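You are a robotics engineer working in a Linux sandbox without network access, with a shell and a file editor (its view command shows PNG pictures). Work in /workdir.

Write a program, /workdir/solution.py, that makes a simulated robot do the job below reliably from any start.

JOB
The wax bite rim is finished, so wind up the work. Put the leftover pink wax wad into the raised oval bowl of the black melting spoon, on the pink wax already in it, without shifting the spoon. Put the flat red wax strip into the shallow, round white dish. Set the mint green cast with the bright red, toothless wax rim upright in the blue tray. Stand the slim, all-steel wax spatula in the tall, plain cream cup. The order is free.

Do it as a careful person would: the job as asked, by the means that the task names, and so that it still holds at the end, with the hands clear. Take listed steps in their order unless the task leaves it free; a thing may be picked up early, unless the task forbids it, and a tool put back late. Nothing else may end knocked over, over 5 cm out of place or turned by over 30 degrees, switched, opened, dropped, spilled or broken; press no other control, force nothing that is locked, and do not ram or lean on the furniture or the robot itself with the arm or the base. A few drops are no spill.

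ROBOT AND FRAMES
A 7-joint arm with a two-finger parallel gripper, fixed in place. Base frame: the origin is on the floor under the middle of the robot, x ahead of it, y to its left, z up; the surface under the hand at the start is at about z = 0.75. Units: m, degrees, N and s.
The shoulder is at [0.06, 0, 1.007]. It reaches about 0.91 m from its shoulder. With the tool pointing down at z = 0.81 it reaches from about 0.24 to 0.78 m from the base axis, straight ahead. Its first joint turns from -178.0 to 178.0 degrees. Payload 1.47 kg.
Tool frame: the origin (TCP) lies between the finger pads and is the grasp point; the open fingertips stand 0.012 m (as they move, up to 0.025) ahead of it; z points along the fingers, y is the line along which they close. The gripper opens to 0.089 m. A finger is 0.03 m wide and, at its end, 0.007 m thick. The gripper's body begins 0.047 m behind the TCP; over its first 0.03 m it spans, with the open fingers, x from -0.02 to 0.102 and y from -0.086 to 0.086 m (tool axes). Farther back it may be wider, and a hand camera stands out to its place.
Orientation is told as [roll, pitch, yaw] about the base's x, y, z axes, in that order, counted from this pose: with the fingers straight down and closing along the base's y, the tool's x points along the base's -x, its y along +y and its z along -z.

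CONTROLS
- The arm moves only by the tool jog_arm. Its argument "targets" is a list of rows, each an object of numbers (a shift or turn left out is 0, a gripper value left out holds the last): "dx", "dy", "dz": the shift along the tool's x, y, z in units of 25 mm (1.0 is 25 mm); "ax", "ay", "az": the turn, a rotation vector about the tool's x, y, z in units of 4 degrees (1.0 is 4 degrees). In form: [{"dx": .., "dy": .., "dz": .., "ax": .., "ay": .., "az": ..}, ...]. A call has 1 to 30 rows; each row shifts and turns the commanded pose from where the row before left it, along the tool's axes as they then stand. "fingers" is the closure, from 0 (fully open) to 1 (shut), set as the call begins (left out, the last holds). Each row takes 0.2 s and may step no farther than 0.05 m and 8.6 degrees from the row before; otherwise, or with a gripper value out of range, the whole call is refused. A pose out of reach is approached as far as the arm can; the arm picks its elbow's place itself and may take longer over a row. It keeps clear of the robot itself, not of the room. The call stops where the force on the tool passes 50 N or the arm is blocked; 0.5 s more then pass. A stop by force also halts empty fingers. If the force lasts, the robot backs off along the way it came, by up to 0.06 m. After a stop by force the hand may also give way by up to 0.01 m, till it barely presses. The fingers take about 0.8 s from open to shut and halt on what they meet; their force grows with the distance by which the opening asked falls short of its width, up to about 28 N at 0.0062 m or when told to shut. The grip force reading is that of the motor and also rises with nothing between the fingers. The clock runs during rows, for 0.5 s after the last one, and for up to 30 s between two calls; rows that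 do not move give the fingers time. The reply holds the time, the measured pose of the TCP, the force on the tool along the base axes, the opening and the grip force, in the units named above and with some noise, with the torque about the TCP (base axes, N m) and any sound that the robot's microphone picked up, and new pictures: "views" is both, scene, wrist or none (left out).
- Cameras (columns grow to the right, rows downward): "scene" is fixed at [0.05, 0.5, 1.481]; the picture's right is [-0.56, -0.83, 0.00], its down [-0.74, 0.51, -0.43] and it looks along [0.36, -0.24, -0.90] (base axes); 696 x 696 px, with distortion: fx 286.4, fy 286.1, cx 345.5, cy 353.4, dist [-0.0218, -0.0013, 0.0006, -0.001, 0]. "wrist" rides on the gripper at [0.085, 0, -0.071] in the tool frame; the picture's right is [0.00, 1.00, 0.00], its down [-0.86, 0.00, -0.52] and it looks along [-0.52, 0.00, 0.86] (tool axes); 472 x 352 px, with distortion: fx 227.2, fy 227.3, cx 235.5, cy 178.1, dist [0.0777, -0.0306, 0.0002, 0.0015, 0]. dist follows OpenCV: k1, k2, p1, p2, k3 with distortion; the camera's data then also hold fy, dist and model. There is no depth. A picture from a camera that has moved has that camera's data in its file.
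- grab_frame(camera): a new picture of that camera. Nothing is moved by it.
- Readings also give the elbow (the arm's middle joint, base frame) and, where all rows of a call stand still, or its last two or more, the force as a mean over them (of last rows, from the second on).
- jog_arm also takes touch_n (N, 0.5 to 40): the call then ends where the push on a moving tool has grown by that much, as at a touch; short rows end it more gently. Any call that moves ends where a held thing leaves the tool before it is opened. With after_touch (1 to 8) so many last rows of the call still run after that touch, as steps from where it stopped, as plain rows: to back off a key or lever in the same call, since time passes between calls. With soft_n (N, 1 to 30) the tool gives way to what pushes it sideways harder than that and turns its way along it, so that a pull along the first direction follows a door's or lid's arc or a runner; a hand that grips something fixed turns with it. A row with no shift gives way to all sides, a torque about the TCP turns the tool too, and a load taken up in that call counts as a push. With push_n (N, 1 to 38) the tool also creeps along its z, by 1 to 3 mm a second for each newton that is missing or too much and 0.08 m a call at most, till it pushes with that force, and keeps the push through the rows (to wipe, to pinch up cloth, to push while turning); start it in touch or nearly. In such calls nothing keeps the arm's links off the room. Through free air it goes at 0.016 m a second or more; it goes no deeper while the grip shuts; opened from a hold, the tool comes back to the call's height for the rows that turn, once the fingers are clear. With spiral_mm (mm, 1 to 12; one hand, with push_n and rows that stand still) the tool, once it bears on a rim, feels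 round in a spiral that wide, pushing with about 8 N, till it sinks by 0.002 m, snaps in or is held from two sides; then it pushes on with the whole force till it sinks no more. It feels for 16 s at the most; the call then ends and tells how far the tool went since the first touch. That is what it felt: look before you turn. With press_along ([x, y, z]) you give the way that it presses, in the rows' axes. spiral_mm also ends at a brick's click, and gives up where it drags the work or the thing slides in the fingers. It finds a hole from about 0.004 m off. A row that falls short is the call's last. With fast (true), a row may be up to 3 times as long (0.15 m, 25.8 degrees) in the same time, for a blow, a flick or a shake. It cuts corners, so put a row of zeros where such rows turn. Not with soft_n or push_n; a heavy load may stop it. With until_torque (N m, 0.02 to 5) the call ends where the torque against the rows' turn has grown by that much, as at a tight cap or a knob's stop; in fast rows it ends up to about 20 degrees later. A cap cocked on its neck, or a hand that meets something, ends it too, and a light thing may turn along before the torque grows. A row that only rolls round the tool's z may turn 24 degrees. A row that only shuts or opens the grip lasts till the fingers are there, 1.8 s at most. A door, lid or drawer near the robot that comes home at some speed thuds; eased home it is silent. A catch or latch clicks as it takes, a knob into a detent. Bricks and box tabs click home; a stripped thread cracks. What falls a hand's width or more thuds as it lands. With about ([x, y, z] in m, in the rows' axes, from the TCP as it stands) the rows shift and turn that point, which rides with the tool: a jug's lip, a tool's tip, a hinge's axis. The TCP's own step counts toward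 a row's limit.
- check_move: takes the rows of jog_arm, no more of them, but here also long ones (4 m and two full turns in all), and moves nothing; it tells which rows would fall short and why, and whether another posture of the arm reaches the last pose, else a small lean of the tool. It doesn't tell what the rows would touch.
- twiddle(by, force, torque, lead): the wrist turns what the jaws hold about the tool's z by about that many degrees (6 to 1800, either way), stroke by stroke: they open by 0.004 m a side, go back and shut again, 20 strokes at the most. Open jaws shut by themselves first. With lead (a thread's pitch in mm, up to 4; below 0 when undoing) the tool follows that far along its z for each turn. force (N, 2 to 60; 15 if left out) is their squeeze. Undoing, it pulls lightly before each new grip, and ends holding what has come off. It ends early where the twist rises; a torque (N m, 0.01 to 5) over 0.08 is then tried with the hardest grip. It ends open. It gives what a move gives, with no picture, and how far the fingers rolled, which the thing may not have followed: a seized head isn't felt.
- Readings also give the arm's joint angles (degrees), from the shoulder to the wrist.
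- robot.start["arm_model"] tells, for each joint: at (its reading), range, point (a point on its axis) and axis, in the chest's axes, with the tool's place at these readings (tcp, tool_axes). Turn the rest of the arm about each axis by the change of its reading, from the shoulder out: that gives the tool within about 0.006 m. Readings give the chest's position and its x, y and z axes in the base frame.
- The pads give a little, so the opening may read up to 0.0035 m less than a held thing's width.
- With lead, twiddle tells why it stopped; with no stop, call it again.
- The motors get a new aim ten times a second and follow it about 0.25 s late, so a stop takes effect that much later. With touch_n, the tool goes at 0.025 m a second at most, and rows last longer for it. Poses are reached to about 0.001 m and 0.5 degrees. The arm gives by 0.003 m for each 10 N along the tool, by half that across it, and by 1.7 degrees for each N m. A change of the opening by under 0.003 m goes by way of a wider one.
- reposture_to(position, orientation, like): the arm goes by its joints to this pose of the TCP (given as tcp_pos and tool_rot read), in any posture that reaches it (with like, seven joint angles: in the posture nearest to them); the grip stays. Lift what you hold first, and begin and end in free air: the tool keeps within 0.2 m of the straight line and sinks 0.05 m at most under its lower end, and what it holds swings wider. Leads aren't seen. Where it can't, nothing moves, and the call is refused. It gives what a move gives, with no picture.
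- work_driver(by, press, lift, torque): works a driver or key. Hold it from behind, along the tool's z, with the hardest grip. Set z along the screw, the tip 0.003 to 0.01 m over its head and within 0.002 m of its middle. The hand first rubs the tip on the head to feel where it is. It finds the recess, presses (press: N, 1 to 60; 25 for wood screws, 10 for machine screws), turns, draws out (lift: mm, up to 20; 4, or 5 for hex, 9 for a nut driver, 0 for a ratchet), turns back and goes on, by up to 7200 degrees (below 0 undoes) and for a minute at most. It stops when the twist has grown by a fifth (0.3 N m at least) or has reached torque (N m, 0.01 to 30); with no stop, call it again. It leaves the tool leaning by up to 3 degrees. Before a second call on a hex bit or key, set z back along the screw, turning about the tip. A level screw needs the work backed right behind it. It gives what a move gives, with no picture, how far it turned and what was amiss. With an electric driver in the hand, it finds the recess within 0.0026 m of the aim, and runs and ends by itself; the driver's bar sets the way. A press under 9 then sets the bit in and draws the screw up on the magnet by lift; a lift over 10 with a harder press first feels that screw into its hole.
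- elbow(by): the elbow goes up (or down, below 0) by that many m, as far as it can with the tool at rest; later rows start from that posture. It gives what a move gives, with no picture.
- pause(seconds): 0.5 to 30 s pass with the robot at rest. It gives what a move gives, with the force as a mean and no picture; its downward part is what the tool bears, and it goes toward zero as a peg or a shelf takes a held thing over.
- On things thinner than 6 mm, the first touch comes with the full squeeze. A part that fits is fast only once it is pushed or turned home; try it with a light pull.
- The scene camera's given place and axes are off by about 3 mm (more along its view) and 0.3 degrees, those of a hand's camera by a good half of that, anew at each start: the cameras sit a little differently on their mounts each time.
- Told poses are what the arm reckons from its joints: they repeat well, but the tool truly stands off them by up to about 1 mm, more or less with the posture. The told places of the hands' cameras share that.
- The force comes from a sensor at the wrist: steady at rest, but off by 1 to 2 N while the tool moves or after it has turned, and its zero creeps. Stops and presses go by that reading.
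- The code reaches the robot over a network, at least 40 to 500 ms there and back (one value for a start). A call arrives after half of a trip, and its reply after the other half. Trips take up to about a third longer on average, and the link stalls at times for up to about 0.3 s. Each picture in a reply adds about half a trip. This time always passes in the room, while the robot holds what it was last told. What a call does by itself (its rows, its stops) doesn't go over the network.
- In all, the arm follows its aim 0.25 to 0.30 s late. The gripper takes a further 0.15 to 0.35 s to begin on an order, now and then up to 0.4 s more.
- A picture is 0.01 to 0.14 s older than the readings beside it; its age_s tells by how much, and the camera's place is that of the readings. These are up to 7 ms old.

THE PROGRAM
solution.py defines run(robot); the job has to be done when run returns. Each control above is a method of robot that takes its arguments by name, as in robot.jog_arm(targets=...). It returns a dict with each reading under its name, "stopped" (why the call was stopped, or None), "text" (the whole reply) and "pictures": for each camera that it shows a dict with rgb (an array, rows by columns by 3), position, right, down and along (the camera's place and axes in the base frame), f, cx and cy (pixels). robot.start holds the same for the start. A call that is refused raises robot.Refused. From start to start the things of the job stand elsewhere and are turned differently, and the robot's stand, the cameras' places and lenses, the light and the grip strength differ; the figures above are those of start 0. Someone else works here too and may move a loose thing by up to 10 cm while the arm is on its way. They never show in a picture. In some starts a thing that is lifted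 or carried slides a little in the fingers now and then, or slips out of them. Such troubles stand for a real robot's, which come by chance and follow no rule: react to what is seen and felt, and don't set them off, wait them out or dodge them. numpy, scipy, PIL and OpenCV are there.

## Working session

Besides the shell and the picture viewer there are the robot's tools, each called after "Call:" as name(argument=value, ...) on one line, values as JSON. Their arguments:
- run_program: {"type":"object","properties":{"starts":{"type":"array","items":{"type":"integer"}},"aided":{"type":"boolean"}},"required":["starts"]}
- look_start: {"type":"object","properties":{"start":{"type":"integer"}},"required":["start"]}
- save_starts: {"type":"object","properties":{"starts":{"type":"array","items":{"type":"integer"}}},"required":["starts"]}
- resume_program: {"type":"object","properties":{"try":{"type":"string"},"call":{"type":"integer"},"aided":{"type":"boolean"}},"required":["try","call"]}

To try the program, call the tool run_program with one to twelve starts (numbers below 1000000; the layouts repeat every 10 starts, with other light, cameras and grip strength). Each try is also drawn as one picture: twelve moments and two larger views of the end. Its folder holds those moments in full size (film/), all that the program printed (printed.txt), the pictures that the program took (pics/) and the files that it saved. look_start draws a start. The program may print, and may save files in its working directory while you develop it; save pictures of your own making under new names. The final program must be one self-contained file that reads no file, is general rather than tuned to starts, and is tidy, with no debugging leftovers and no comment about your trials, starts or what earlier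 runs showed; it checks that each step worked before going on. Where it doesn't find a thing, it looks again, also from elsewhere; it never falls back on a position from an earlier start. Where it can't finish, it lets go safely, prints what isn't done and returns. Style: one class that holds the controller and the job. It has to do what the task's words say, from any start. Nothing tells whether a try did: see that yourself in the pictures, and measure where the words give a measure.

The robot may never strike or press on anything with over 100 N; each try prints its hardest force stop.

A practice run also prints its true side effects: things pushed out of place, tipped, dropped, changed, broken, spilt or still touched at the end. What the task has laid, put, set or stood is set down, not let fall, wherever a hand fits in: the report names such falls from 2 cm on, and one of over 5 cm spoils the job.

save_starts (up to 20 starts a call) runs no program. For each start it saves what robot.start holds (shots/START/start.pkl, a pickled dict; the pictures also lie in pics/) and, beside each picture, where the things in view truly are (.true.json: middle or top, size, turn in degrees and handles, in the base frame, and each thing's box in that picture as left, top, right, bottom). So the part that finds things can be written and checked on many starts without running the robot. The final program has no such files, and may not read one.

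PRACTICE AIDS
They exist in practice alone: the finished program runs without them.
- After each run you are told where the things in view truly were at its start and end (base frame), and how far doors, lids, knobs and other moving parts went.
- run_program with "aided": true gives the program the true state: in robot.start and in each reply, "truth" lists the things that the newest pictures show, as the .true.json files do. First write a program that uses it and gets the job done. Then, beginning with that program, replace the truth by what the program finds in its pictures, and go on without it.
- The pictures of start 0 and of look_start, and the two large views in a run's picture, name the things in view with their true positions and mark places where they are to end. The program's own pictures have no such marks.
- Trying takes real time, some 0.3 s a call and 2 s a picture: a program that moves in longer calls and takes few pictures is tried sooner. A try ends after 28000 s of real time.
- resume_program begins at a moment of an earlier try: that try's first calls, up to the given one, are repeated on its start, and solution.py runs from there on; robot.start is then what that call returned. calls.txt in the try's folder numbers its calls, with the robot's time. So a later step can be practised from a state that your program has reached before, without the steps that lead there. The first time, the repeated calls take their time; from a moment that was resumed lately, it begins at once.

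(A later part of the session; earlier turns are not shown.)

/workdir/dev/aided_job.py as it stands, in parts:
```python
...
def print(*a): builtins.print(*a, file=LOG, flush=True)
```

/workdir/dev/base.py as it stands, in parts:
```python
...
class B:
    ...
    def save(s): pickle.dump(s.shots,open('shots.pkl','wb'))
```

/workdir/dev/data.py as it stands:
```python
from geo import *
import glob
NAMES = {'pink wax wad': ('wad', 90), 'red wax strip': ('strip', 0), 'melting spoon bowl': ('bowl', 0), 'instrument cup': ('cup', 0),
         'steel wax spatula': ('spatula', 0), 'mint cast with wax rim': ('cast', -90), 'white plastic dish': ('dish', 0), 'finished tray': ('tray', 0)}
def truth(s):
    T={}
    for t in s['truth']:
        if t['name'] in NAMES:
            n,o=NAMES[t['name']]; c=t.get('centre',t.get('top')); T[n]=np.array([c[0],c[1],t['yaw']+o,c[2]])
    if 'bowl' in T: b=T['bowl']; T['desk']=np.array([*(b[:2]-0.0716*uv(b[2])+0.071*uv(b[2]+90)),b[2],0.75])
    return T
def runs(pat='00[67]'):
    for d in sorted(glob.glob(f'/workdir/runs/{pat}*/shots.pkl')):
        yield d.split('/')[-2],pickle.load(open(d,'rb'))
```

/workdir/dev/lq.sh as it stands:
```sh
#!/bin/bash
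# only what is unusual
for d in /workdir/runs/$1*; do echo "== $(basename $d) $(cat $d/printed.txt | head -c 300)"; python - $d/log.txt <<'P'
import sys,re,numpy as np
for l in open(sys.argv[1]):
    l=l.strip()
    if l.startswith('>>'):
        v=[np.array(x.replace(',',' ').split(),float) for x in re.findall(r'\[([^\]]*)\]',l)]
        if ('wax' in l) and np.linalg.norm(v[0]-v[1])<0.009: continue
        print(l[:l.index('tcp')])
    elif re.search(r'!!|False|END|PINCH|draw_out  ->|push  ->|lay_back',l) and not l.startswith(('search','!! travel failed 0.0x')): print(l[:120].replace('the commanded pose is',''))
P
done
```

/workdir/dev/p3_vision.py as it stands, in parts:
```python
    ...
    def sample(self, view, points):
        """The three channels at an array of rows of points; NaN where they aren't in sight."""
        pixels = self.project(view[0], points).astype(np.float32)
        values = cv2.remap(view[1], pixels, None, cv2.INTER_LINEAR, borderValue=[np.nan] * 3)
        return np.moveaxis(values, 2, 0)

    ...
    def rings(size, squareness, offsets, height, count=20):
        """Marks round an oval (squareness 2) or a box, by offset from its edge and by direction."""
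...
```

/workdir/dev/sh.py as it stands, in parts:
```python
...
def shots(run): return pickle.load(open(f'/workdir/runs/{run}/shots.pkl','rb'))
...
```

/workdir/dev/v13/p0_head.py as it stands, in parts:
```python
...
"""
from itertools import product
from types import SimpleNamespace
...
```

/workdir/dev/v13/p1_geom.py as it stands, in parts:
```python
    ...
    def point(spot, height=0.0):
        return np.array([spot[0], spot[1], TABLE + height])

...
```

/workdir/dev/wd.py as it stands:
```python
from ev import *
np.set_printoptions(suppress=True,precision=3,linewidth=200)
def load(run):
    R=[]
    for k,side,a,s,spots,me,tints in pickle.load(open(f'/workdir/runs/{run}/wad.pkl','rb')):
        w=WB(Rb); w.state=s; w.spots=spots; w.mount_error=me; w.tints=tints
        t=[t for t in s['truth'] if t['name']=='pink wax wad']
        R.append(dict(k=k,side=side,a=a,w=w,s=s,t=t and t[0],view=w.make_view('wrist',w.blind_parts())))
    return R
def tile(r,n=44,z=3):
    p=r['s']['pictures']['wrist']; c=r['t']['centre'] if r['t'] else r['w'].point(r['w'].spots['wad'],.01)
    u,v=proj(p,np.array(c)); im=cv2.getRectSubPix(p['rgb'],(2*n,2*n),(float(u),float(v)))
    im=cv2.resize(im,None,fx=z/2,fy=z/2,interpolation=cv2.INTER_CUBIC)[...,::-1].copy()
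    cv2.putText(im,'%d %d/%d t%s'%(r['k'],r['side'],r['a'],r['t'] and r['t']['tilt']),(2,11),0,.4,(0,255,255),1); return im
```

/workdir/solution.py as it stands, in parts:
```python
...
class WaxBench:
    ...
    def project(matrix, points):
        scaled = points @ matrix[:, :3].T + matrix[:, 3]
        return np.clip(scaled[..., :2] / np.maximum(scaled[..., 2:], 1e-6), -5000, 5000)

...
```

```bash
cd /workdir/dev; ./lq.sh 031; grep -n "strip" -A3 ../runs/031_start6154/log.txt | head -40; cat ev.py | head -50; cat ../runs/027_start6154/pics/066_wrist.json | head -c 900; sed -n 50,100p ../runs/027_start6154/calls.txt | tr '\n' ';'
```

```text
== 031_start6154 
END [-1.1  0.5 -0.4] ['cast', 'spatula', 'strip', 'wad'] 341.7 cpu 21.596018513
10:     search strip (0.639 [0.4384, 0.1889, 69.0]) #5
11-     search spatula (0.877 [0.608, 0.2983, 122.7438]) #5
12- survey  -> True z 0.954 gap 0.0888
13- locate tray ... t 45.8
--
42: locate strip ... t 109.4
43:     search strip (0.857 [0.4412, 0.1878, 69.0]) #15
44: locate strip -> True z 0.9053 gap 0.0888
45- way 0 of 160 cost 3.8 spin -127 lean 0 gap 0.044 w 0.012 firm x 0.019
46: pick strip ... t 114.8
47:     fit strip (0.943 [0.4399, 0.1873, 67.5]) #16
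48:   still_there strip -> True z 0.8297 gap 0.0441
49-     feel  -> True z 0.7735 gap 0.0443
50:   reach_round strip -> True z 0.7748 gap 0.0441
51:     fit strip (0.928 [0.4399, 0.1873, 69.0]) #17
52:   still_there strip -> True z 0.7748 gap 0.0441
53:   >> moved 138.9 red wax strip [0.44  0.188 0.752] [0.445 0.184 0.753] tcp [0.4482, 0.206, 0.7753]
54: pick strip -> True z 0.7753 gap 0.0124
55- can_carry  -> True z 0.7753 gap 0.0124
56- put  ... t 143.2
57-   way 0 of 87 cost 4.5 spin -151 lean 10 [0.2713, 0.722, 0.7838]
--
62:   >> moved 160.8 red wax strip [0.277 0.704 0.762] [0.277 0.705 0.756] tcp [0.2705, 0.7224, 0.7871]
63- put  -> True z 0.837 gap 0.0265
64: check strip ... t 163.8
65-     search dish (0.871 [0.275, 0.713, 0.0]) #19
66:     search strip (0.988 [0.2784, 0.705, 103.7]) #19
67: check strip -> True z 0.9099 gap 0.0884
68- locate bowl ... t 170.9
69-     search bowl (1.004 [0.4569, 0.2826, 318.5]) #20
70- locate bowl -> True z 0.9706 gap 0.0884
--
132: check strip ... t 325.2
133-     search dish (0.880 [0.275, 0.713, 0.0]) #36
134:     search strip (0.991 [0.2778, 0.7053, 103.7]) #36
135: check strip -> True z 0.9102 gap 0.0888
136- check wad ... t 328.9
137-     search bowl (0.899 [0.4577, 0.2826, 315.5]) #37
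138-   bowl_is_heaped  -> True z 0.9698 gap 0.0888
--
from data import *
import sys,time,warnings
from collections import defaultdict
src=''.join(open(f).read() for f in ('p0_head.py','p1_geom.py','p2_motion.py','p3_vision.py','p4_plan.py'))
import os
if os.path.exists('p5_job.py'): src+=open('p5_job.py').read()
G={}; exec(compile(src,'src','exec'),G); WB=G['WaxBench']
class Rb: start=start(0)
def bench(s,T,load=None):
    w=WB(Rb); w.state=s; w.spots={'desk':T['desk'][:3]}
    if load and s['finger_gap']>0.002:
        p,r=w.pose; w.load=load; w.load_pose=(r.T@(T[load][[0,1,3]]-p),np.diag([1.,-1,-1]))
    return w
def err(n,sp,t):
    if sp is None: return np.array([999,999,999.])
    d=(sp[:2]-t[:2])*1000; per={'cast':360,'bowl':360,'desk':360}.get(n,180)
    a=0 if n in('dish','cup') else (sp[2]-t[2]+per/2)%per-per/2
    return np.array([d@uv(t[2]),d@uv(t[2]+90),a])
H={'wad':.011,'strip':.004,'cast':.02,'spatula':.003,'tray':.03,'dish':.016,'cup':.095,'bowl':.07,'desk':0}
def crop(n,sp,SS,label):
    if sp is None: return np.zeros((10,10,3),np.uint8)
    P=np.array([sp[0],sp[1],.75+H[n]])
    pic=min((s['pictures']['wrist'] for s in SS),key=lambda p:np.linalg.norm(proj(p,P)-(236,150)))
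    sz={**G['LOADS'],**G['GOALS'],'desk':{'size':(.8,.002)}}[n]['size']
    im=pic['rgb'].copy()
    for a in(-.5,.5):
        for b in(-.5,.5):
            q=proj(pic,P+a*sz[0]*WB.unit(sp[2])+b*sz[1]*WB.unit(sp[2]+90))
            if abs(q).max()<2000: cv2.circle(im,tuple(int(round(x)) for x in q),2,(0,255,0),-1)
    cv2.putText(im,n+' '+label,(3,14),0,.5,(255,255,0),1); return im
OF={'tray':'cast','dish':'strip','bowl':'wad','cup':'spatula'}
if __name__=='__main__':
    names=sys.argv[1].split(','); pat=sys.argv[2] if len(sys.argv)>2 else '00[67]'
    R=defaultdict(list)
    for run,S in runs(pat):
        sv=[s for t,s in S if t=='survey'][:5]; T=truth(sv[0])
        V=[bench(s,T).make_view(s['pictures']['wrist']) for s in sv]; w=bench(sv[0],T)
        def rec(kind,n,f,T):
            t0=time.time(); sc,sp=f(); R[n,kind].append((run,sc,err(n,sp,T[n]),time.time()-t0,crop(n,sp,CUR[0],f'{run[9:]} {kind} {sc:.2f}')))
        def false(w,n,V,T):
            old=w.plausible; of=w.fit; rad=0.11 if n=='spatula' else 0.05
            w.plausible=lambda n_,sp: old(n_,sp)&(np.linalg.norm(sp[:,:2]-T[n][:2],axis=1)>rad)
            def fit(*a):
                sc,sp=of(*a); return (sc if np.linalg.norm(sp[:2]-T[n][:2])>rad*.8 else 0),sp
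            w.fit=fit
            r=w.search(n,V); w.plausible=old; w.fit=of; return r
        CUR=[sv]
        for n in names:
            if n=='desk':
                s=S[0][1]; v=w.make_view(s['pictures']['scene'],False); o=w.search(n,[v]); rec('scene',n,lambda:w.search(n,[v]),T)
{"position": [0.4824, 0.1795, 0.9951], "right": [0.4559, -0.8824, -0.1162], "down": [-0.8339, -0.4691, 0.2908], "along": [-0.3112, -0.0358, -0.9497], "f": 227.2, "cx": 235.5, "cy": 178.1, "fy": 227.3, "dist": [0.0777, -0.0306, 0.0002, 0.0015, 0], "model": "radial", "age_s": 0.048}50 113.3 s jog_arm;51 115.6 s check_move;52 117.9 s jog_arm;53 119.0 s jog_arm;54 124.5 s jog_arm;55 126.0 s jog_arm;56 127.2 s jog_arm;57 129.8 s jog_arm;58 131.3 s jog_arm;59 132.4 s jog_arm;60 133.9 s jog_arm;61 135.3 s jog_arm;62 141.6 s jog_arm;63 142.7 s jog_arm;64 146.8 s jog_arm;65 147.9 s jog_arm;66 150.2 s check_move;67 152.6 s jog_arm;68 153.7 s jog_arm;69 157.5 s jog_arm;70 158.9 s jog_arm;71 160.0 s jog_arm;72 162.9 s jog_arm;73 164.4 s jog_arm;74 165.6 s jog_arm;75 167.3 s jog_arm;76 171.1 s jog_arm;77 175.3 s reposture_to;78 179.7 s jog_arm;79 181.6 s jog_arm;80 185.7 s jog_arm;81 186.8 s jog_arm;82 189.3 s check_move;83 191.7 s jog_arm;84 192.8 s jog_arm;85 198.1 s jog_arm;86 199.5 s jog_arm;87 202.1 s jog_arm;88 203.7 s jog_arm;89 204.7 s jog_arm;90 206.3 s jog_arm;91 207.8 s jog_arm;92 214.2 s jog_arm;93 215.3 s jog_arm;94 219.2 s jog_arm;95 220.3 s jog_arm;96 222.7 s check_move;97 225.0 s jog_arm;98 226.1 s jog_arm;99 229.8 s jog_arm;100 231.1 s jog_arm;
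```

Call:
resume_program(try="027_start6154", call=50, aided=true)

```text
start 6154: the program ran to its end; ended at 419 s after 143 calls; force stops 0; side effects: none; picture: runs/032_start6154/film.png
truly, at the start (base frame, m): pink wax wad middle [0.346, 0.427, 0.76], turned -71.0 degrees; melting spoon bowl top [0.458, 0.282, 0.815], turned -45.0 degrees; red wax strip middle [0.44, 0.188, 0.752], turned -112.0 degrees; white plastic dish middle [0.275, 0.714, 0.758], turned 142.0 degrees; mint cast with wax rim middle [0.411, 0.547, 0.766], turned 73.0 degrees; finished tray top [0.124, 0.639, 0.754], turned 29.0 degrees; steel wax spatula middle [0.605, 0.301, 0.754], turned -57.0 degrees; instrument cup middle [0.498, 0.136, 0.798], turned 4.0 degrees; cream note middle [0.575, 0.536, 1.012], turned -45.0 degrees; wax melting spoon middle [0.422, 0.313, 0.787], turned -45.0 degrees; white note middle [0.727, 0.392, 1.012], turned -45.0 degrees; beige note middle [0.523, 0.598, 1.012], turned -45.0 degrees; cream study cast middle [0.705, 0.549, 1.074], turned -31.0 degrees; yellow note middle [0.441, 0.679, 1.027], turned -45.0 degrees; blue study cast middle [0.641, 0.613, 1.071], turned -43.0 degrees; torch head middle [0.761, 0.23, 0.828], turned -45.0 degrees
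truly, at the end (base frame, m): pink wax wad middle [0.459, 0.282, 0.828], turned -131.0 degrees; melting spoon bowl top [0.458, 0.282, 0.815], turned -45.0 degrees; red wax strip middle [0.276, 0.71, 0.756], turned 104.0 degrees; white plastic dish middle [0.275, 0.713, 0.758], turned 142.0 degrees; mint cast with wax rim middle [0.125, 0.638, 0.769], turned -150.0 degrees; finished tray top [0.124, 0.639, 0.754], turned 29.0 degrees; steel wax spatula middle [0.541, 0.196, 0.826], turned 91.0 degrees; instrument cup middle [0.539, 0.181, 0.798], turned 11.0 degrees; wax melting spoon middle [0.422, 0.313, 0.787], turned -45.0 degrees; white note middle [0.727, 0.392, 1.012], turned -45.0 degrees; torch head middle [0.761, 0.23, 0.828], turned -45.0 degrees; alcohol torch bottle middle [0.76, 0.231, 0.807], turned -45.0 degrees; cream note middle [0.575, 0.536, 1.012], turned -45.0 degrees
truly, parts that move: tooth case lid turns from 0 (shut) to 150 (open) degrees: -0 at the start, -0 to -0 on the way, -0 at the end; tooth case lid turns from 0 (shut) to 150 (open) degrees: -0 at the start, -0 to -0 on the way, -0 at the end; tooth case lid turns from 0 (shut) to 150 (open) degrees: -0 at the start, -0 to -0 on the way, -0 at the end; tooth case lid turns from 0 (shut) to 150 (open) degrees: -0 at the start, -0 to -0 on the way, -0 at the end; tooth case lid turns from 0 (shut) to 150 (open) degrees: -0 at the start, -0 to -0 on the way, -0 at the end; tooth case lid turns from 0 (shut) to 150 (open) degrees: -0 at the start, -0 to -0 on the way, -0 at the end; tooth case lid turns from 0 (shut) to 150 (open) degrees: -0 at the start, -0 to -0 on the way, -0 at the end
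```

```bash
cd /workdir/dev; ./lq.sh 032; sed -n 1,45p ../runs/032_start6154/log.txt; python3 - <<'E'
import pickle
S=pickle.load(open('/workdir/runs/032_start6154/shots.pkl','rb'))
print([t for t in S[0][1]['truth'] if 'cup' in t['name']])
E
cd ../runs/027_start6154/pics; for n in 074 093; do cat ${n}_wrist.json | cut -c1-170; echo; done
```

```text
== 032_start6154 
END [-0.9  0.3 -0.3] ['cast', 'spatula', 'strip', 'wad'] 418.4 cpu 25.676611933
 survey  ... t 113.3
     search desk (0.715 [0.4581, 0.3794, 315.0]) #0
     search desk (0.771 [0.4634, 0.3847, 315.0]) #5
     search cast (0.969 [0.126, 0.6406, 119.5]) #5
     search tray (0.722 [0.1238, 0.6382, 28.5]) #5
     search bowl (0.868 [0.4583, 0.2834, 317.0]) #5
     search cup (0.967 [0.5395, 0.181, 0.0]) #5
     search dish (0.892 [0.2755, 0.714, 0.0]) #5
     search wad (0.908 [0.3469, 0.4284, 19.5]) #5
     search strip (0.654 [0.4416, 0.1875, 67.5]) #5
     search spatula (0.864 [0.6068, 0.3021, -57.3779]) #5
 survey  -> True z 0.9537 gap 0.0888
 locate tray ... t 160.6
     search tray (0.900 [0.1238, 0.6382, 27.0]) #8
 locate tray -> True z 0.9274 gap 0.0888
 locate cast ... t 165.7
     search cast (0.993 [0.1261, 0.6394, 118.0]) #9
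 locate cast -> True z 0.906 gap 0.0888
 check cast ... t 168.9
     search tray (0.899 [0.1238, 0.6382, 27.0]) #10
     search cast (0.990 [0.1261, 0.6395, 119.5]) #10
 check cast -> True z 0.9243 gap 0.0888
 locate dish ... t 172.1
     search dish (0.939 [0.275, 0.713, 0.0]) #11
 locate dish -> True z 0.9115 gap 0.0888
 locate strip ... t 175.9
     search strip (0.809 [0.4414, 0.1886, 70.5]) #12
 locate strip -> True z 0.9073 gap 0.0888
 way 0 of 667 cost 2.6 spin 46 lean 0 gap 0.038 w 0.012 firm x 0.019
 pick strip ... t 181.2
     fit strip (0.940 [0.4402, 0.1884, 67.5]) #13
   still_there strip -> True z 0.8299 gap 0.038
     feel  -> True z 0.7742 gap 0.038
   reach_round strip -> True z 0.7742 gap 0.038
     fit strip (0.926 [0.4405, 0.1889, 67.5]) #14
   still_there strip -> True z 0.7742 gap 0.038
 pick strip -> True z 0.7748 gap 0.0124
 can_carry  -> True z 0.7748 gap 0.0124
 put  ... t 208.5
   way 0 of 87 cost 5.4 spin -151 lean 10 [0.2708, 0.722, 0.7838]
     fit dish (0.962 [0.2755, 0.7115, 0.0]) #15
   still_there dish -> True z 0.8129 gap 0.0124
     feel  -> True z 0.7852 gap 0.0124
   touch_down  True [-0.2  0.2  2.6] 0.0124
   >> moved 229.3 red wax strip [0.276 0.709 0.762] [0.276 0.71  0.756] tcp [0.2706, 0.7223, 0.7864]
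[{'name': 'instrument cup', 'centre': [0.539, 0.181, 0.798], 'size': [0.068, 0.066, 0.095], 'yaw': 11.0, 'tilt': 0, 'foot_top_z': [0.75, 0.845]}]
{"position": [0.4364, 0.1224, 0.9003], "right": [-0.9875, 0.1579, 0.0035], "down": [0.1369, 0.8444, 0.5179], "along": [0.0789, 0.5119, -0.8555], "f": 227.2, "cx": 235.5, 

{"position": [0.4357, 0.2822, 0.9003], "right": [0.9941, 0.1089, 0.0016], "down": [0.0925, -0.8517, 0.516], "along": [0.0575, -0.5127, -0.8567], "f": 227.2, "cx": 235.5, 
```

```bash
cd /workdir/dev; cp v13/solution.py ../solution.py; cat > w1.py <<'E'
from wd import *
T=[]
for run in ('030_start7','030_start4','030_start9'):
    R=load(run); print(run,len(R),sorted({(r['k'],r['t']['tilt'],r['t']['yaw'],tuple(r['t']['size'])) for r in R if r['t']}))
    for r in R[0:24:4]+R[25::12][:2]:
        w=r['w']; v=r['view']; c=np.array(r['t']['centre']); u=w.project(v[0],c)
        wax=np.nan_to_num(w.wax(np.moveaxis(v[1],2,0))).astype(np.float32)
        im=cv2.getRectSubPix(wax,(88,88),tuple(map(float,u)))
        im=cv2.resize(im,None,fx=2,fy=2,interpolation=cv2.INTER_NEAREST)
        T.append(np.vstack([tile(r,44,4),cv2.applyColorMap((im*350).clip(0,255).astype(np.uint8),cv2.COLORMAP_JET)]))
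cv2.imwrite('/tmp/w1.png',np.vstack([np.hstack(T[i:i+8]) for i in range(0,24,8)]))
E
OMP_NUM_THREADS=1 python3 w1.py
```

```text
030_start7 72 [(1, 0, -76.0, (0.026, 0.04, 0.02)), (2, 0, -51.0, (0.026, 0.04, 0.02)), (3, 0, -50.0, (0.026, 0.04, 0.02)), (4, 0, -43.0, (0.026, 0.04, 0.02)), (5, 0, -48.0, (0.026, 0.04, 0.02)), (6, 0, -53.0, (0.026, 0.04, 0.02)), (7, 0, -52.0, (0.026, 0.04, 0.02)), (8, 0, -76.0, (0.026, 0.04, 0.02)), (9, 0, -106.0, (0.026, 0.04, 0.02)), (10, 69, -115.0, (0.026, 0.04, 0.02)), (11, 0, -19.0, (0.026, 0.04, 0.02)), (12, 0, 5.0, (0.026, 0.04, 0.02)), (13, 0, 4.0, (0.026, 0.04, 0.02))]
030_start4 72 [(1, 0, -64.0, (0.026, 0.04, 0.02)), (2, 0, -72.0, (0.026, 0.04, 0.02)), (3, 172, 69.0, (0.026, 0.04, 0.02)), (4, 151, 43.0, (0.026, 0.04, 0.02)), (5, 151, 63.0, (0.026, 0.04, 0.02)), (6, 172, 68.0, (0.026, 0.04, 0.02)), (7, 172, 25.0, (0.026, 0.04, 0.02)), (8, 104, 5.0, (0.026, 0.04, 0.02)), (9, 172, -12.0, (0.026, 0.04, 0.02)), (10, 0, -168.0, (0.026, 0.04, 0.02)), (11, 0, -171.0, (0.026, 0.04, 0.02)), (12, 0, -153.0, (0.026, 0.04, 0.02)), (13, 0, -147.0, (0.026, 0.04, 0.02))]
030_start9 72 [(1, 0, 127.0, (0.026, 0.04, 0.02)), (2, 172, -77.0, (0.026, 0.04, 0.02)), (3, 172, -79.0, (0.026, 0.04, 0.02)), (4, 0, 126.0, (0.026, 0.04, 0.02)), (5, 0, -129.0, (0.026, 0.04, 0.02)), (6, 0, -121.0, (0.026, 0.04, 0.02)), (7, 157, 15.0, (0.026, 0.04, 0.02)), (8, 0, -147.0, (0.026, 0.04, 0.02)), (9, 0, -143.0, (0.026, 0.04, 0.02)), (10, 69, -162.0, (0.026, 0.04, 0.02)), (11, 172, 48.0, (0.026, 0.04, 0.02)), (12, 104, 30.0, (0.026, 0.04, 0.02)), (13, 172, 50.0, (0.026, 0.04, 0.02))]
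```

View /tmp/w1.png

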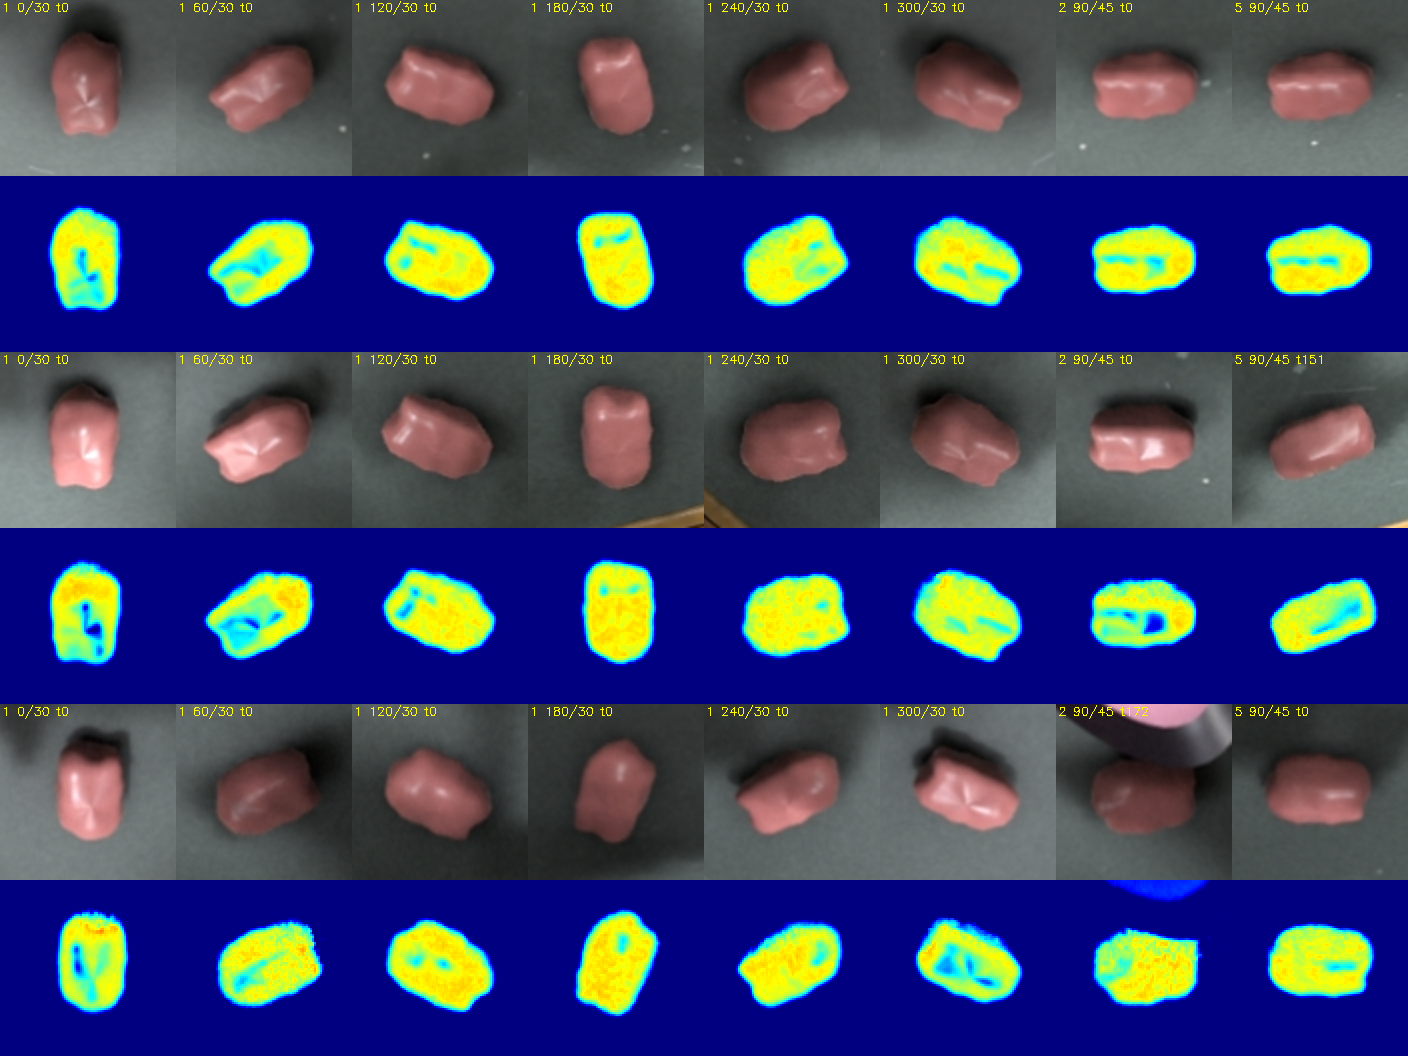

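```bash
cd /workdir/dev; cat > w2.py <<'E'
from wd import *
from scipy.spatial.transform import Rotation as Rot
from scipy.optimize import least_squares
NS=24
def planes(w,view,c):
    eye=w.eye(view); sight=eye-c; D=np.linalg.norm(sight)
    basis=np.linalg.svd([sight])[2][1:]
    g=np.linspace(-.036,.036,241); grid=np.dstack(np.meshgrid(g,g))
    wax=w.wax(w.sample(view,c+grid@basis))
    level=np.nanpercentile(wax[90:150,90:150],75)
    n,lab,st,_=cv2.connectedComponentsWithStats((wax>0.5*level).astype(np.uint8))
    pts=grid[lab==np.bincount(lab[90:150,90:150].ravel())[1:].argmax()+1]
    sp=w.rings((2,2),2,[0],0,NS)[0,:,:2]
    s=(pts@sp.T).max(0)
    n=sp@basis+np.outer(s,sight)/D**2; n/=np.linalg.norm(n,axis=1,keepdims=True)
    return n,n@(eye-c)*1000
def groups(runs):
    G=[]
    for run in runs:
        R=load(run)
        for k in sorted({r['k'] for r in R}):
            rs=[r for r in R if r['k']==k and r['t']]
            c=rs[0]['w'].point(rs[0]['w'].spots['wad'],.011)
            P=[planes(r['w'],r['view'],c) for r in rs]
            G.append(dict(run=run,k=k,t=rs[0]['t'],c=c,n=np.array([p[0] for p in P]),d=np.array([p[1] for p in P])))
    return G
if __name__=='__main__':
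    G=groups(('030_start7','030_start4','030_start9')); pickle.dump(G,open('/tmp/wadG.pkl','wb'))
    # first model from the upright groups
    N=[];Dd=[]
    for g in G:
        if g['t']['tilt']==0:
            R=Rot.from_euler('z',g['t']['yaw']+90,degrees=True).as_matrix(); t=(np.array(g['t']['centre'])-g['c'])*1000
            N.append(g['n'].reshape(-1,3)@R); Dd.append(g['d'].ravel()-g['n'].reshape(-1,3)@t)
    N=np.vstack(N);Dd=np.concatenate(Dd)
    a=np.arange(NS)*2*np.pi/NS; B=np.column_stack([np.cos(a),np.sin(a)]); P=np.eye(NS)-B@np.linalg.pinv(B)
    rng=np.random.default_rng(0); M=60
    i=np.arange(M)+.5; z=1-2*i/M; ph=i*2.39996; V=np.column_stack([np.sqrt(1-z*z)*np.cos(ph),np.sqrt(1-z*z)*np.sin(ph),z]); V=V/np.linalg.norm(V,3,axis=1,keepdims=True)*(20,13,10)
    for it in range(300):
        S=N@V.T; Wt=np.exp((S-S.max(1,keepdims=True))/0.05); Wt/=Wt.sum(1,keepdims=True)
        r=Dd-S.max(1)
        if it>30: r=(r.reshape(-1,NS)@P).ravel()
        rw=1/np.sqrt(1+(r/.5)**2)
        for j in range(M):
            A=(N*(Wt[:,j]*rw)[:,None]).T@N+np.eye(3)*1.0; V[j]+=0.7*np.linalg.solve(A,N.T@(Wt[:,j]*rw*r))
    print('res',np.std(r),np.median(abs(r)),V.min(0),V.max(0)); np.save('/tmp/V0.npy',V)
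E
OMP_NUM_THREADS=1 python3 w2.py
cat > w3.py <<'E'
from w2 import *
G=pickle.load(open('/tmp/wadG.pkl','rb')); V=np.load(sys.argv[1])
a=np.arange(NS)*2*np.pi/NS; B=np.column_stack([np.cos(a),np.sin(a)]); P=np.eye(NS)-B@np.linalg.pinv(B)
def misfit(g,R):
    r=(g['d'][:4]-(g['n'][:4]@(R@V.T)[:,None]).max(-1))@P
    r-=np.median(r,axis=(1,2),keepdims=True)
    return np.minimum(abs(r),1.5).mean((1,2))
def fitall(g):
    rng=np.random.default_rng(0); R=Rot.random(4000,random_state=0).as_matrix(); m=np.concatenate([misfit(g,c) for c in np.array_split(R,8)]); out=[]
    for r in R[np.argsort(m)[:40]]:
        for tw in np.geomspace(12,1,10):
            c=Rot.from_rotvec(rng.uniform(-tw,tw,(30,3))*(np.arange(30)>0)[:,None],degrees=True).as_matrix()@r; mm=misfit(g,c); r=c[mm.argmin()]
        out.append((mm.min(),r))
    return sorted(out,key=lambda o:o[0])
if __name__=='__main__':
  for g in G:
    if g['k']==1: continue
    o=fitall(g); b=o[0]; g['R']=b[1]
    o2=[x for x in o if np.degrees(np.arccos(np.clip(x[1][2]@b[1][2],-1,1)))>35]
    tl=lambda r:np.degrees(np.arccos(r[2,2]))
    print(g['run'][-1],g['k'],'true',g['t']['tilt'],'| %.0f %.2f'%(tl(b[1]),b[0]),b[1][2].round(2),'| next %.0f %.2f'%((tl(o2[0][1]),o2[0][0]) if o2 else (0,9)))
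  pickle.dump(G,open('/tmp/wadG2.pkl','wb'))
E
OMP_NUM_THREADS=1 python3 w3.py /tmp/V0.npy
```

```text
res 0.384073722115451 0.19853555050387378 [-20.029 -13.125  -9.98 ] [18.538 12.09  10.745]
7 2 true 0 | 1 0.13 [-0.    0.01  1.  ] | next 174 0.44
7 3 true 0 | 1 0.14 [0.   0.01 1.  ] | next 173 0.43
7 4 true 0 | 0 0.14 [ 0. -0.  1.] | next 175 0.41
7 5 true 0 | 0 0.15 [ 0.01 -0.01  1.  ] | next 175 0.44
7 6 true 0 | 1 0.15 [-0.01 -0.01  1.  ] | next 174 0.46
7 7 true 0 | 0 0.14 [ 0. -0.  1.] | next 173 0.46
7 8 true 0 | 2 0.12 [-0.02 -0.03  1.  ] | next 173 0.46
7 9 true 0 | 1 0.13 [ 0.01 -0.01  1.  ] | next 175 0.47
7 10 true 69 | 69 0.29 [ 0.15 -0.92  0.37] | next 116 0.50
7 11 true 0 | 1 0.17 [-0.01 -0.    1.  ] | next 138 0.49
7 12 true 0 | 0 0.13 [-0.01 -0.    1.  ] | next 174 0.47
7 13 true 0 | 1 0.13 [-0.01 -0.01  1.  ] | next 172 0.44
4 2 true 0 | 1 0.15 [0.02 0.01 1.  ] | next 176 0.46
4 3 true 172 | 174 0.28 [ 0.11  0.01 -0.99] | next 14 0.46
4 4 true 151 | 153 0.28 [-0.09  0.44 -0.89] | next 21 0.43
4 5 true 151 | 152 0.28 [-0.08  0.46 -0.88] | next 23 0.48
4 6 true 172 | 171 0.26 [ 0.12 -0.1  -0.99] | next 14 0.42
4 7 true 172 | 171 0.25 [ 0.12 -0.09 -0.99] | next 14 0.43
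4 8 true 104 | 105 0.22 [ 0.06  0.96 -0.26] | next 30 0.59
4 9 true 172 | 171 0.27 [ 0.12 -0.08 -0.99] | next 18 0.41
4 10 true 0 | 1 0.15 [0.   0.01 1.  ] | next 172 0.44
4 11 true 0 | 2 0.15 [0.   0.03 1.  ] | next 173 0.46
4 12 true 0 | 1 0.15 [0.01 0.01 1.  ] | next 175 0.45
4 13 true 0 | 1 0.16 [0.01 0.02 1.  ] | next 175 0.44
9 2 true 172 | 173 0.37 [ 0.12  0.05 -0.99] | next 14 0.47
9 3 true 172 | 174 0.33 [ 0.1  -0.03 -0.99] | next 12 0.46
9 4 true 0 | 0 0.44 [-0.  0.  1.] | next 171 0.61
9 5 true 0 | 0 0.30 [0. 0. 1.] | next 172 0.54
9 6 true 0 | 2 0.26 [-0.    0.04  1.  ] | next 171 0.53
9 7 true 157 | 157 0.29 [-0.02 -0.4  -0.92] | next 25 0.51
9 8 true 0 | 1 0.32 [0.01 0.02 1.  ] | next 176 0.53
9 9 true 0 | 1 0.27 [ 0.01 -0.01  1.  ] | next 176 0.56
9 10 true 69 | 69 0.30 [ 0.12 -0.92  0.37] | next 117 0.53
9 11 true 172 | 172 0.33 [ 0.11 -0.08 -0.99] | next 18 0.45
9 12 true 104 | 99 0.30 [ 0.04  0.99 -0.16] | next 87 0.58
9 13 true 172 | 172 0.32 [ 0.11 -0.08 -0.99] | next 14 0.47
```

```bash
cd /workdir/dev; cat > w4.py <<'E'
from w2 import *
G=pickle.load(open('/tmp/wadG2.pkl','rb')); V=np.load('/tmp/V0.npy')
a=np.arange(NS)*2*np.pi/NS; B=np.column_stack([np.cos(a),np.sin(a)]); P=np.eye(NS)-B@np.linalg.pinv(B)
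for g in G:
    if g['k']==1: g['R']=Rot.from_euler('z',g['t']['yaw']+90,degrees=True).as_matrix()
def res(g,R,V): return ((g['d']-(g['n']@R@V.T).max(-1))@P)
def repose():
    for g in G:
        up=g['t']['tilt']==0
        f=lambda x:Rot.from_rotvec(x*((0,0,1) if up else 1)).as_matrix()@g['R']
        x=least_squares(lambda x:res(g,f(x),V).ravel(),np.zeros(3),loss='soft_l1',f_scale=.3,diff_step=1e-3).x; g['R']=f(x)
def data():
    keep=[abs(res(g,g['R'],V)).mean(1)<0.5 for g in G]
    return np.vstack([(g['n'][k]@g['R']).reshape(-1,3) for g,k in zip(G,keep)]),np.concatenate([g['d'][k].ravel() for g,k in zip(G,keep)])
def step(V,N,Dd,n):
    V=V.copy()
    for it in range(n):
        S=N@V.T; Wt=np.exp((S-S.max(1,keepdims=True))/0.03); Wt/=Wt.sum(1,keepdims=True)
        r=((Dd-S.max(1)).reshape(-1,NS)@P).ravel(); rw=1/np.sqrt(1+(r/.3)**2)
        for j in range(len(V)):
            A=(N*(Wt[:,j]*rw)[:,None]).T@N+np.eye(3); V[j]+=0.7*np.linalg.solve(A,N.T@(Wt[:,j]*rw*r))
    return V
loss=lambda V:abs((Dd-(N@V.T).max(1)).reshape(-1,NS)@P).mean()
for it in range(6):
    repose(); N,Dd=data(); V=step(V,N,Dd,40); print(len(N)//NS,loss(V))
while len(V)>32:
    j=np.argmin([loss(np.delete(V,j,0)) for j in range(len(V))]); V=step(np.delete(V,j,0),N,Dd,15)
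    if len(V)%4==0: print(len(V),loss(V))
V-=(V.min(0)+V.max(0))/2; print(V.min(0),V.max(0))
best=None
for sh in product((-.3,0,.3),repeat=3) if (product:=G and __import__('itertools').product) else ():
    U=np.round(V+sh)
    if best is None or loss(U)<loss(best): best=U
U=best
for it in range(3):
    for j in range(len(U)):
        c=[]
        for d in product((0,-1,1),repeat=3):
            X=U.copy(); X[j]+=d; c.append((loss(X),d))
        U[j]+=min(c)[1]
print('int',loss(U),U.min(0),U.max(0)); U=U[np.lexsort(U.T[::-1])]; np.save('/tmp/V1.npy',U); print([tuple(int(x) for x in u) for u in U])
E
OMP_NUM_THREADS=1 python3 w4.py;OMP_NUM_THREADS=1 python3 w3.py /tmp/V1.npy | awk 'NR%2==1'
```

```text
211 0.2490681254499301
214 0.2507623857808278
214 0.250112945007421
214 0.24990668949964398
214 0.24982689593707022
214 0.24984272384754547
56 0.2500069798337462
52 0.25005025191851515
48 0.2508261453892918
44 0.25320778551880674
40 0.25858007063973654
36 0.2631604915185244
32 0.26953695106211484
[-19.402 -12.614  -9.281] [19.402 12.614  9.281]
int 0.28541858401812414 [-19. -12.  -9.] [20. 13.  9.]
[(-19, -5, -3), (-19, -5, 2), (-18, 9, 2), (-17, -3, 7), (-16, -4, -9), (-16, 7, -7), (-16, 10, 5), (-16, 11, -2), (-15, -10, 0), (-15, -8, 6), (-14, -9, -7), (-14, 12, 2), (-6, 12, 6), (-5, -10, 7), (-4, 10, -9), (-1, -12, -8), (6, 12, -8), (7, 13, 2), (9, 12, 5), (10, -11, -8), (11, -12, -4), (12, -3, 9), (13, 4, 9), (14, -10, -6), (14, -10, 2), (16, 10, 3), (17, 9, -2), (18, 0, 6), (18, 2, -8), (19, 0, -7), (19, 6, 2), (20, 1, -3)]
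7 2 true 0 | 1 0.17 [0.01 0.01 1.  ] | next 175 0.44
7 4 true 0 | 1 0.18 [ 0.01 -0.01  1.  ] | next 175 0.41
7 6 true 0 | 1 0.18 [ 0.01 -0.01  1.  ] | next 175 0.48
7 8 true 0 | 2 0.15 [-0.01 -0.03  1.  ] | next 173 0.44
7 10 true 69 | 68 0.28 [ 0.15 -0.92  0.37] | next 16 0.53
7 12 true 0 | 1 0.17 [ 0.01 -0.    1.  ] | next 173 0.43
4 2 true 0 | 1 0.20 [0.02 0.01 1.  ] | next 176 0.45
4 4 true 151 | 155 0.26 [-0.08  0.41 -0.91] | next 20 0.46
4 6 true 172 | 172 0.22 [ 0.14 -0.01 -0.99] | next 13 0.44
4 8 true 104 | 106 0.22 [ 0.07  0.96 -0.27] | next 29 0.56
4 10 true 0 | 1 0.19 [0.02 0.01 1.  ] | next 172 0.43
4 12 true 0 | 1 0.19 [0.02 0.01 1.  ] | next 175 0.44
9 2 true 172 | 173 0.30 [ 0.11  0.03 -0.99] | next 13 0.45
9 4 true 0 | 1 0.48 [0.   0.03 1.  ] | next 175 0.62
9 6 true 0 | 2 0.32 [0.01 0.03 1.  ] | next 175 0.55
9 8 true 0 | 1 0.35 [0.02 0.   1.  ] | next 174 0.53
9 10 true 69 | 67 0.30 [ 0.11 -0.91  0.4 ] | next 12 0.51
9 12 true 104 | 100 0.35 [ 0.03  0.98 -0.18] | next 117 0.57
```

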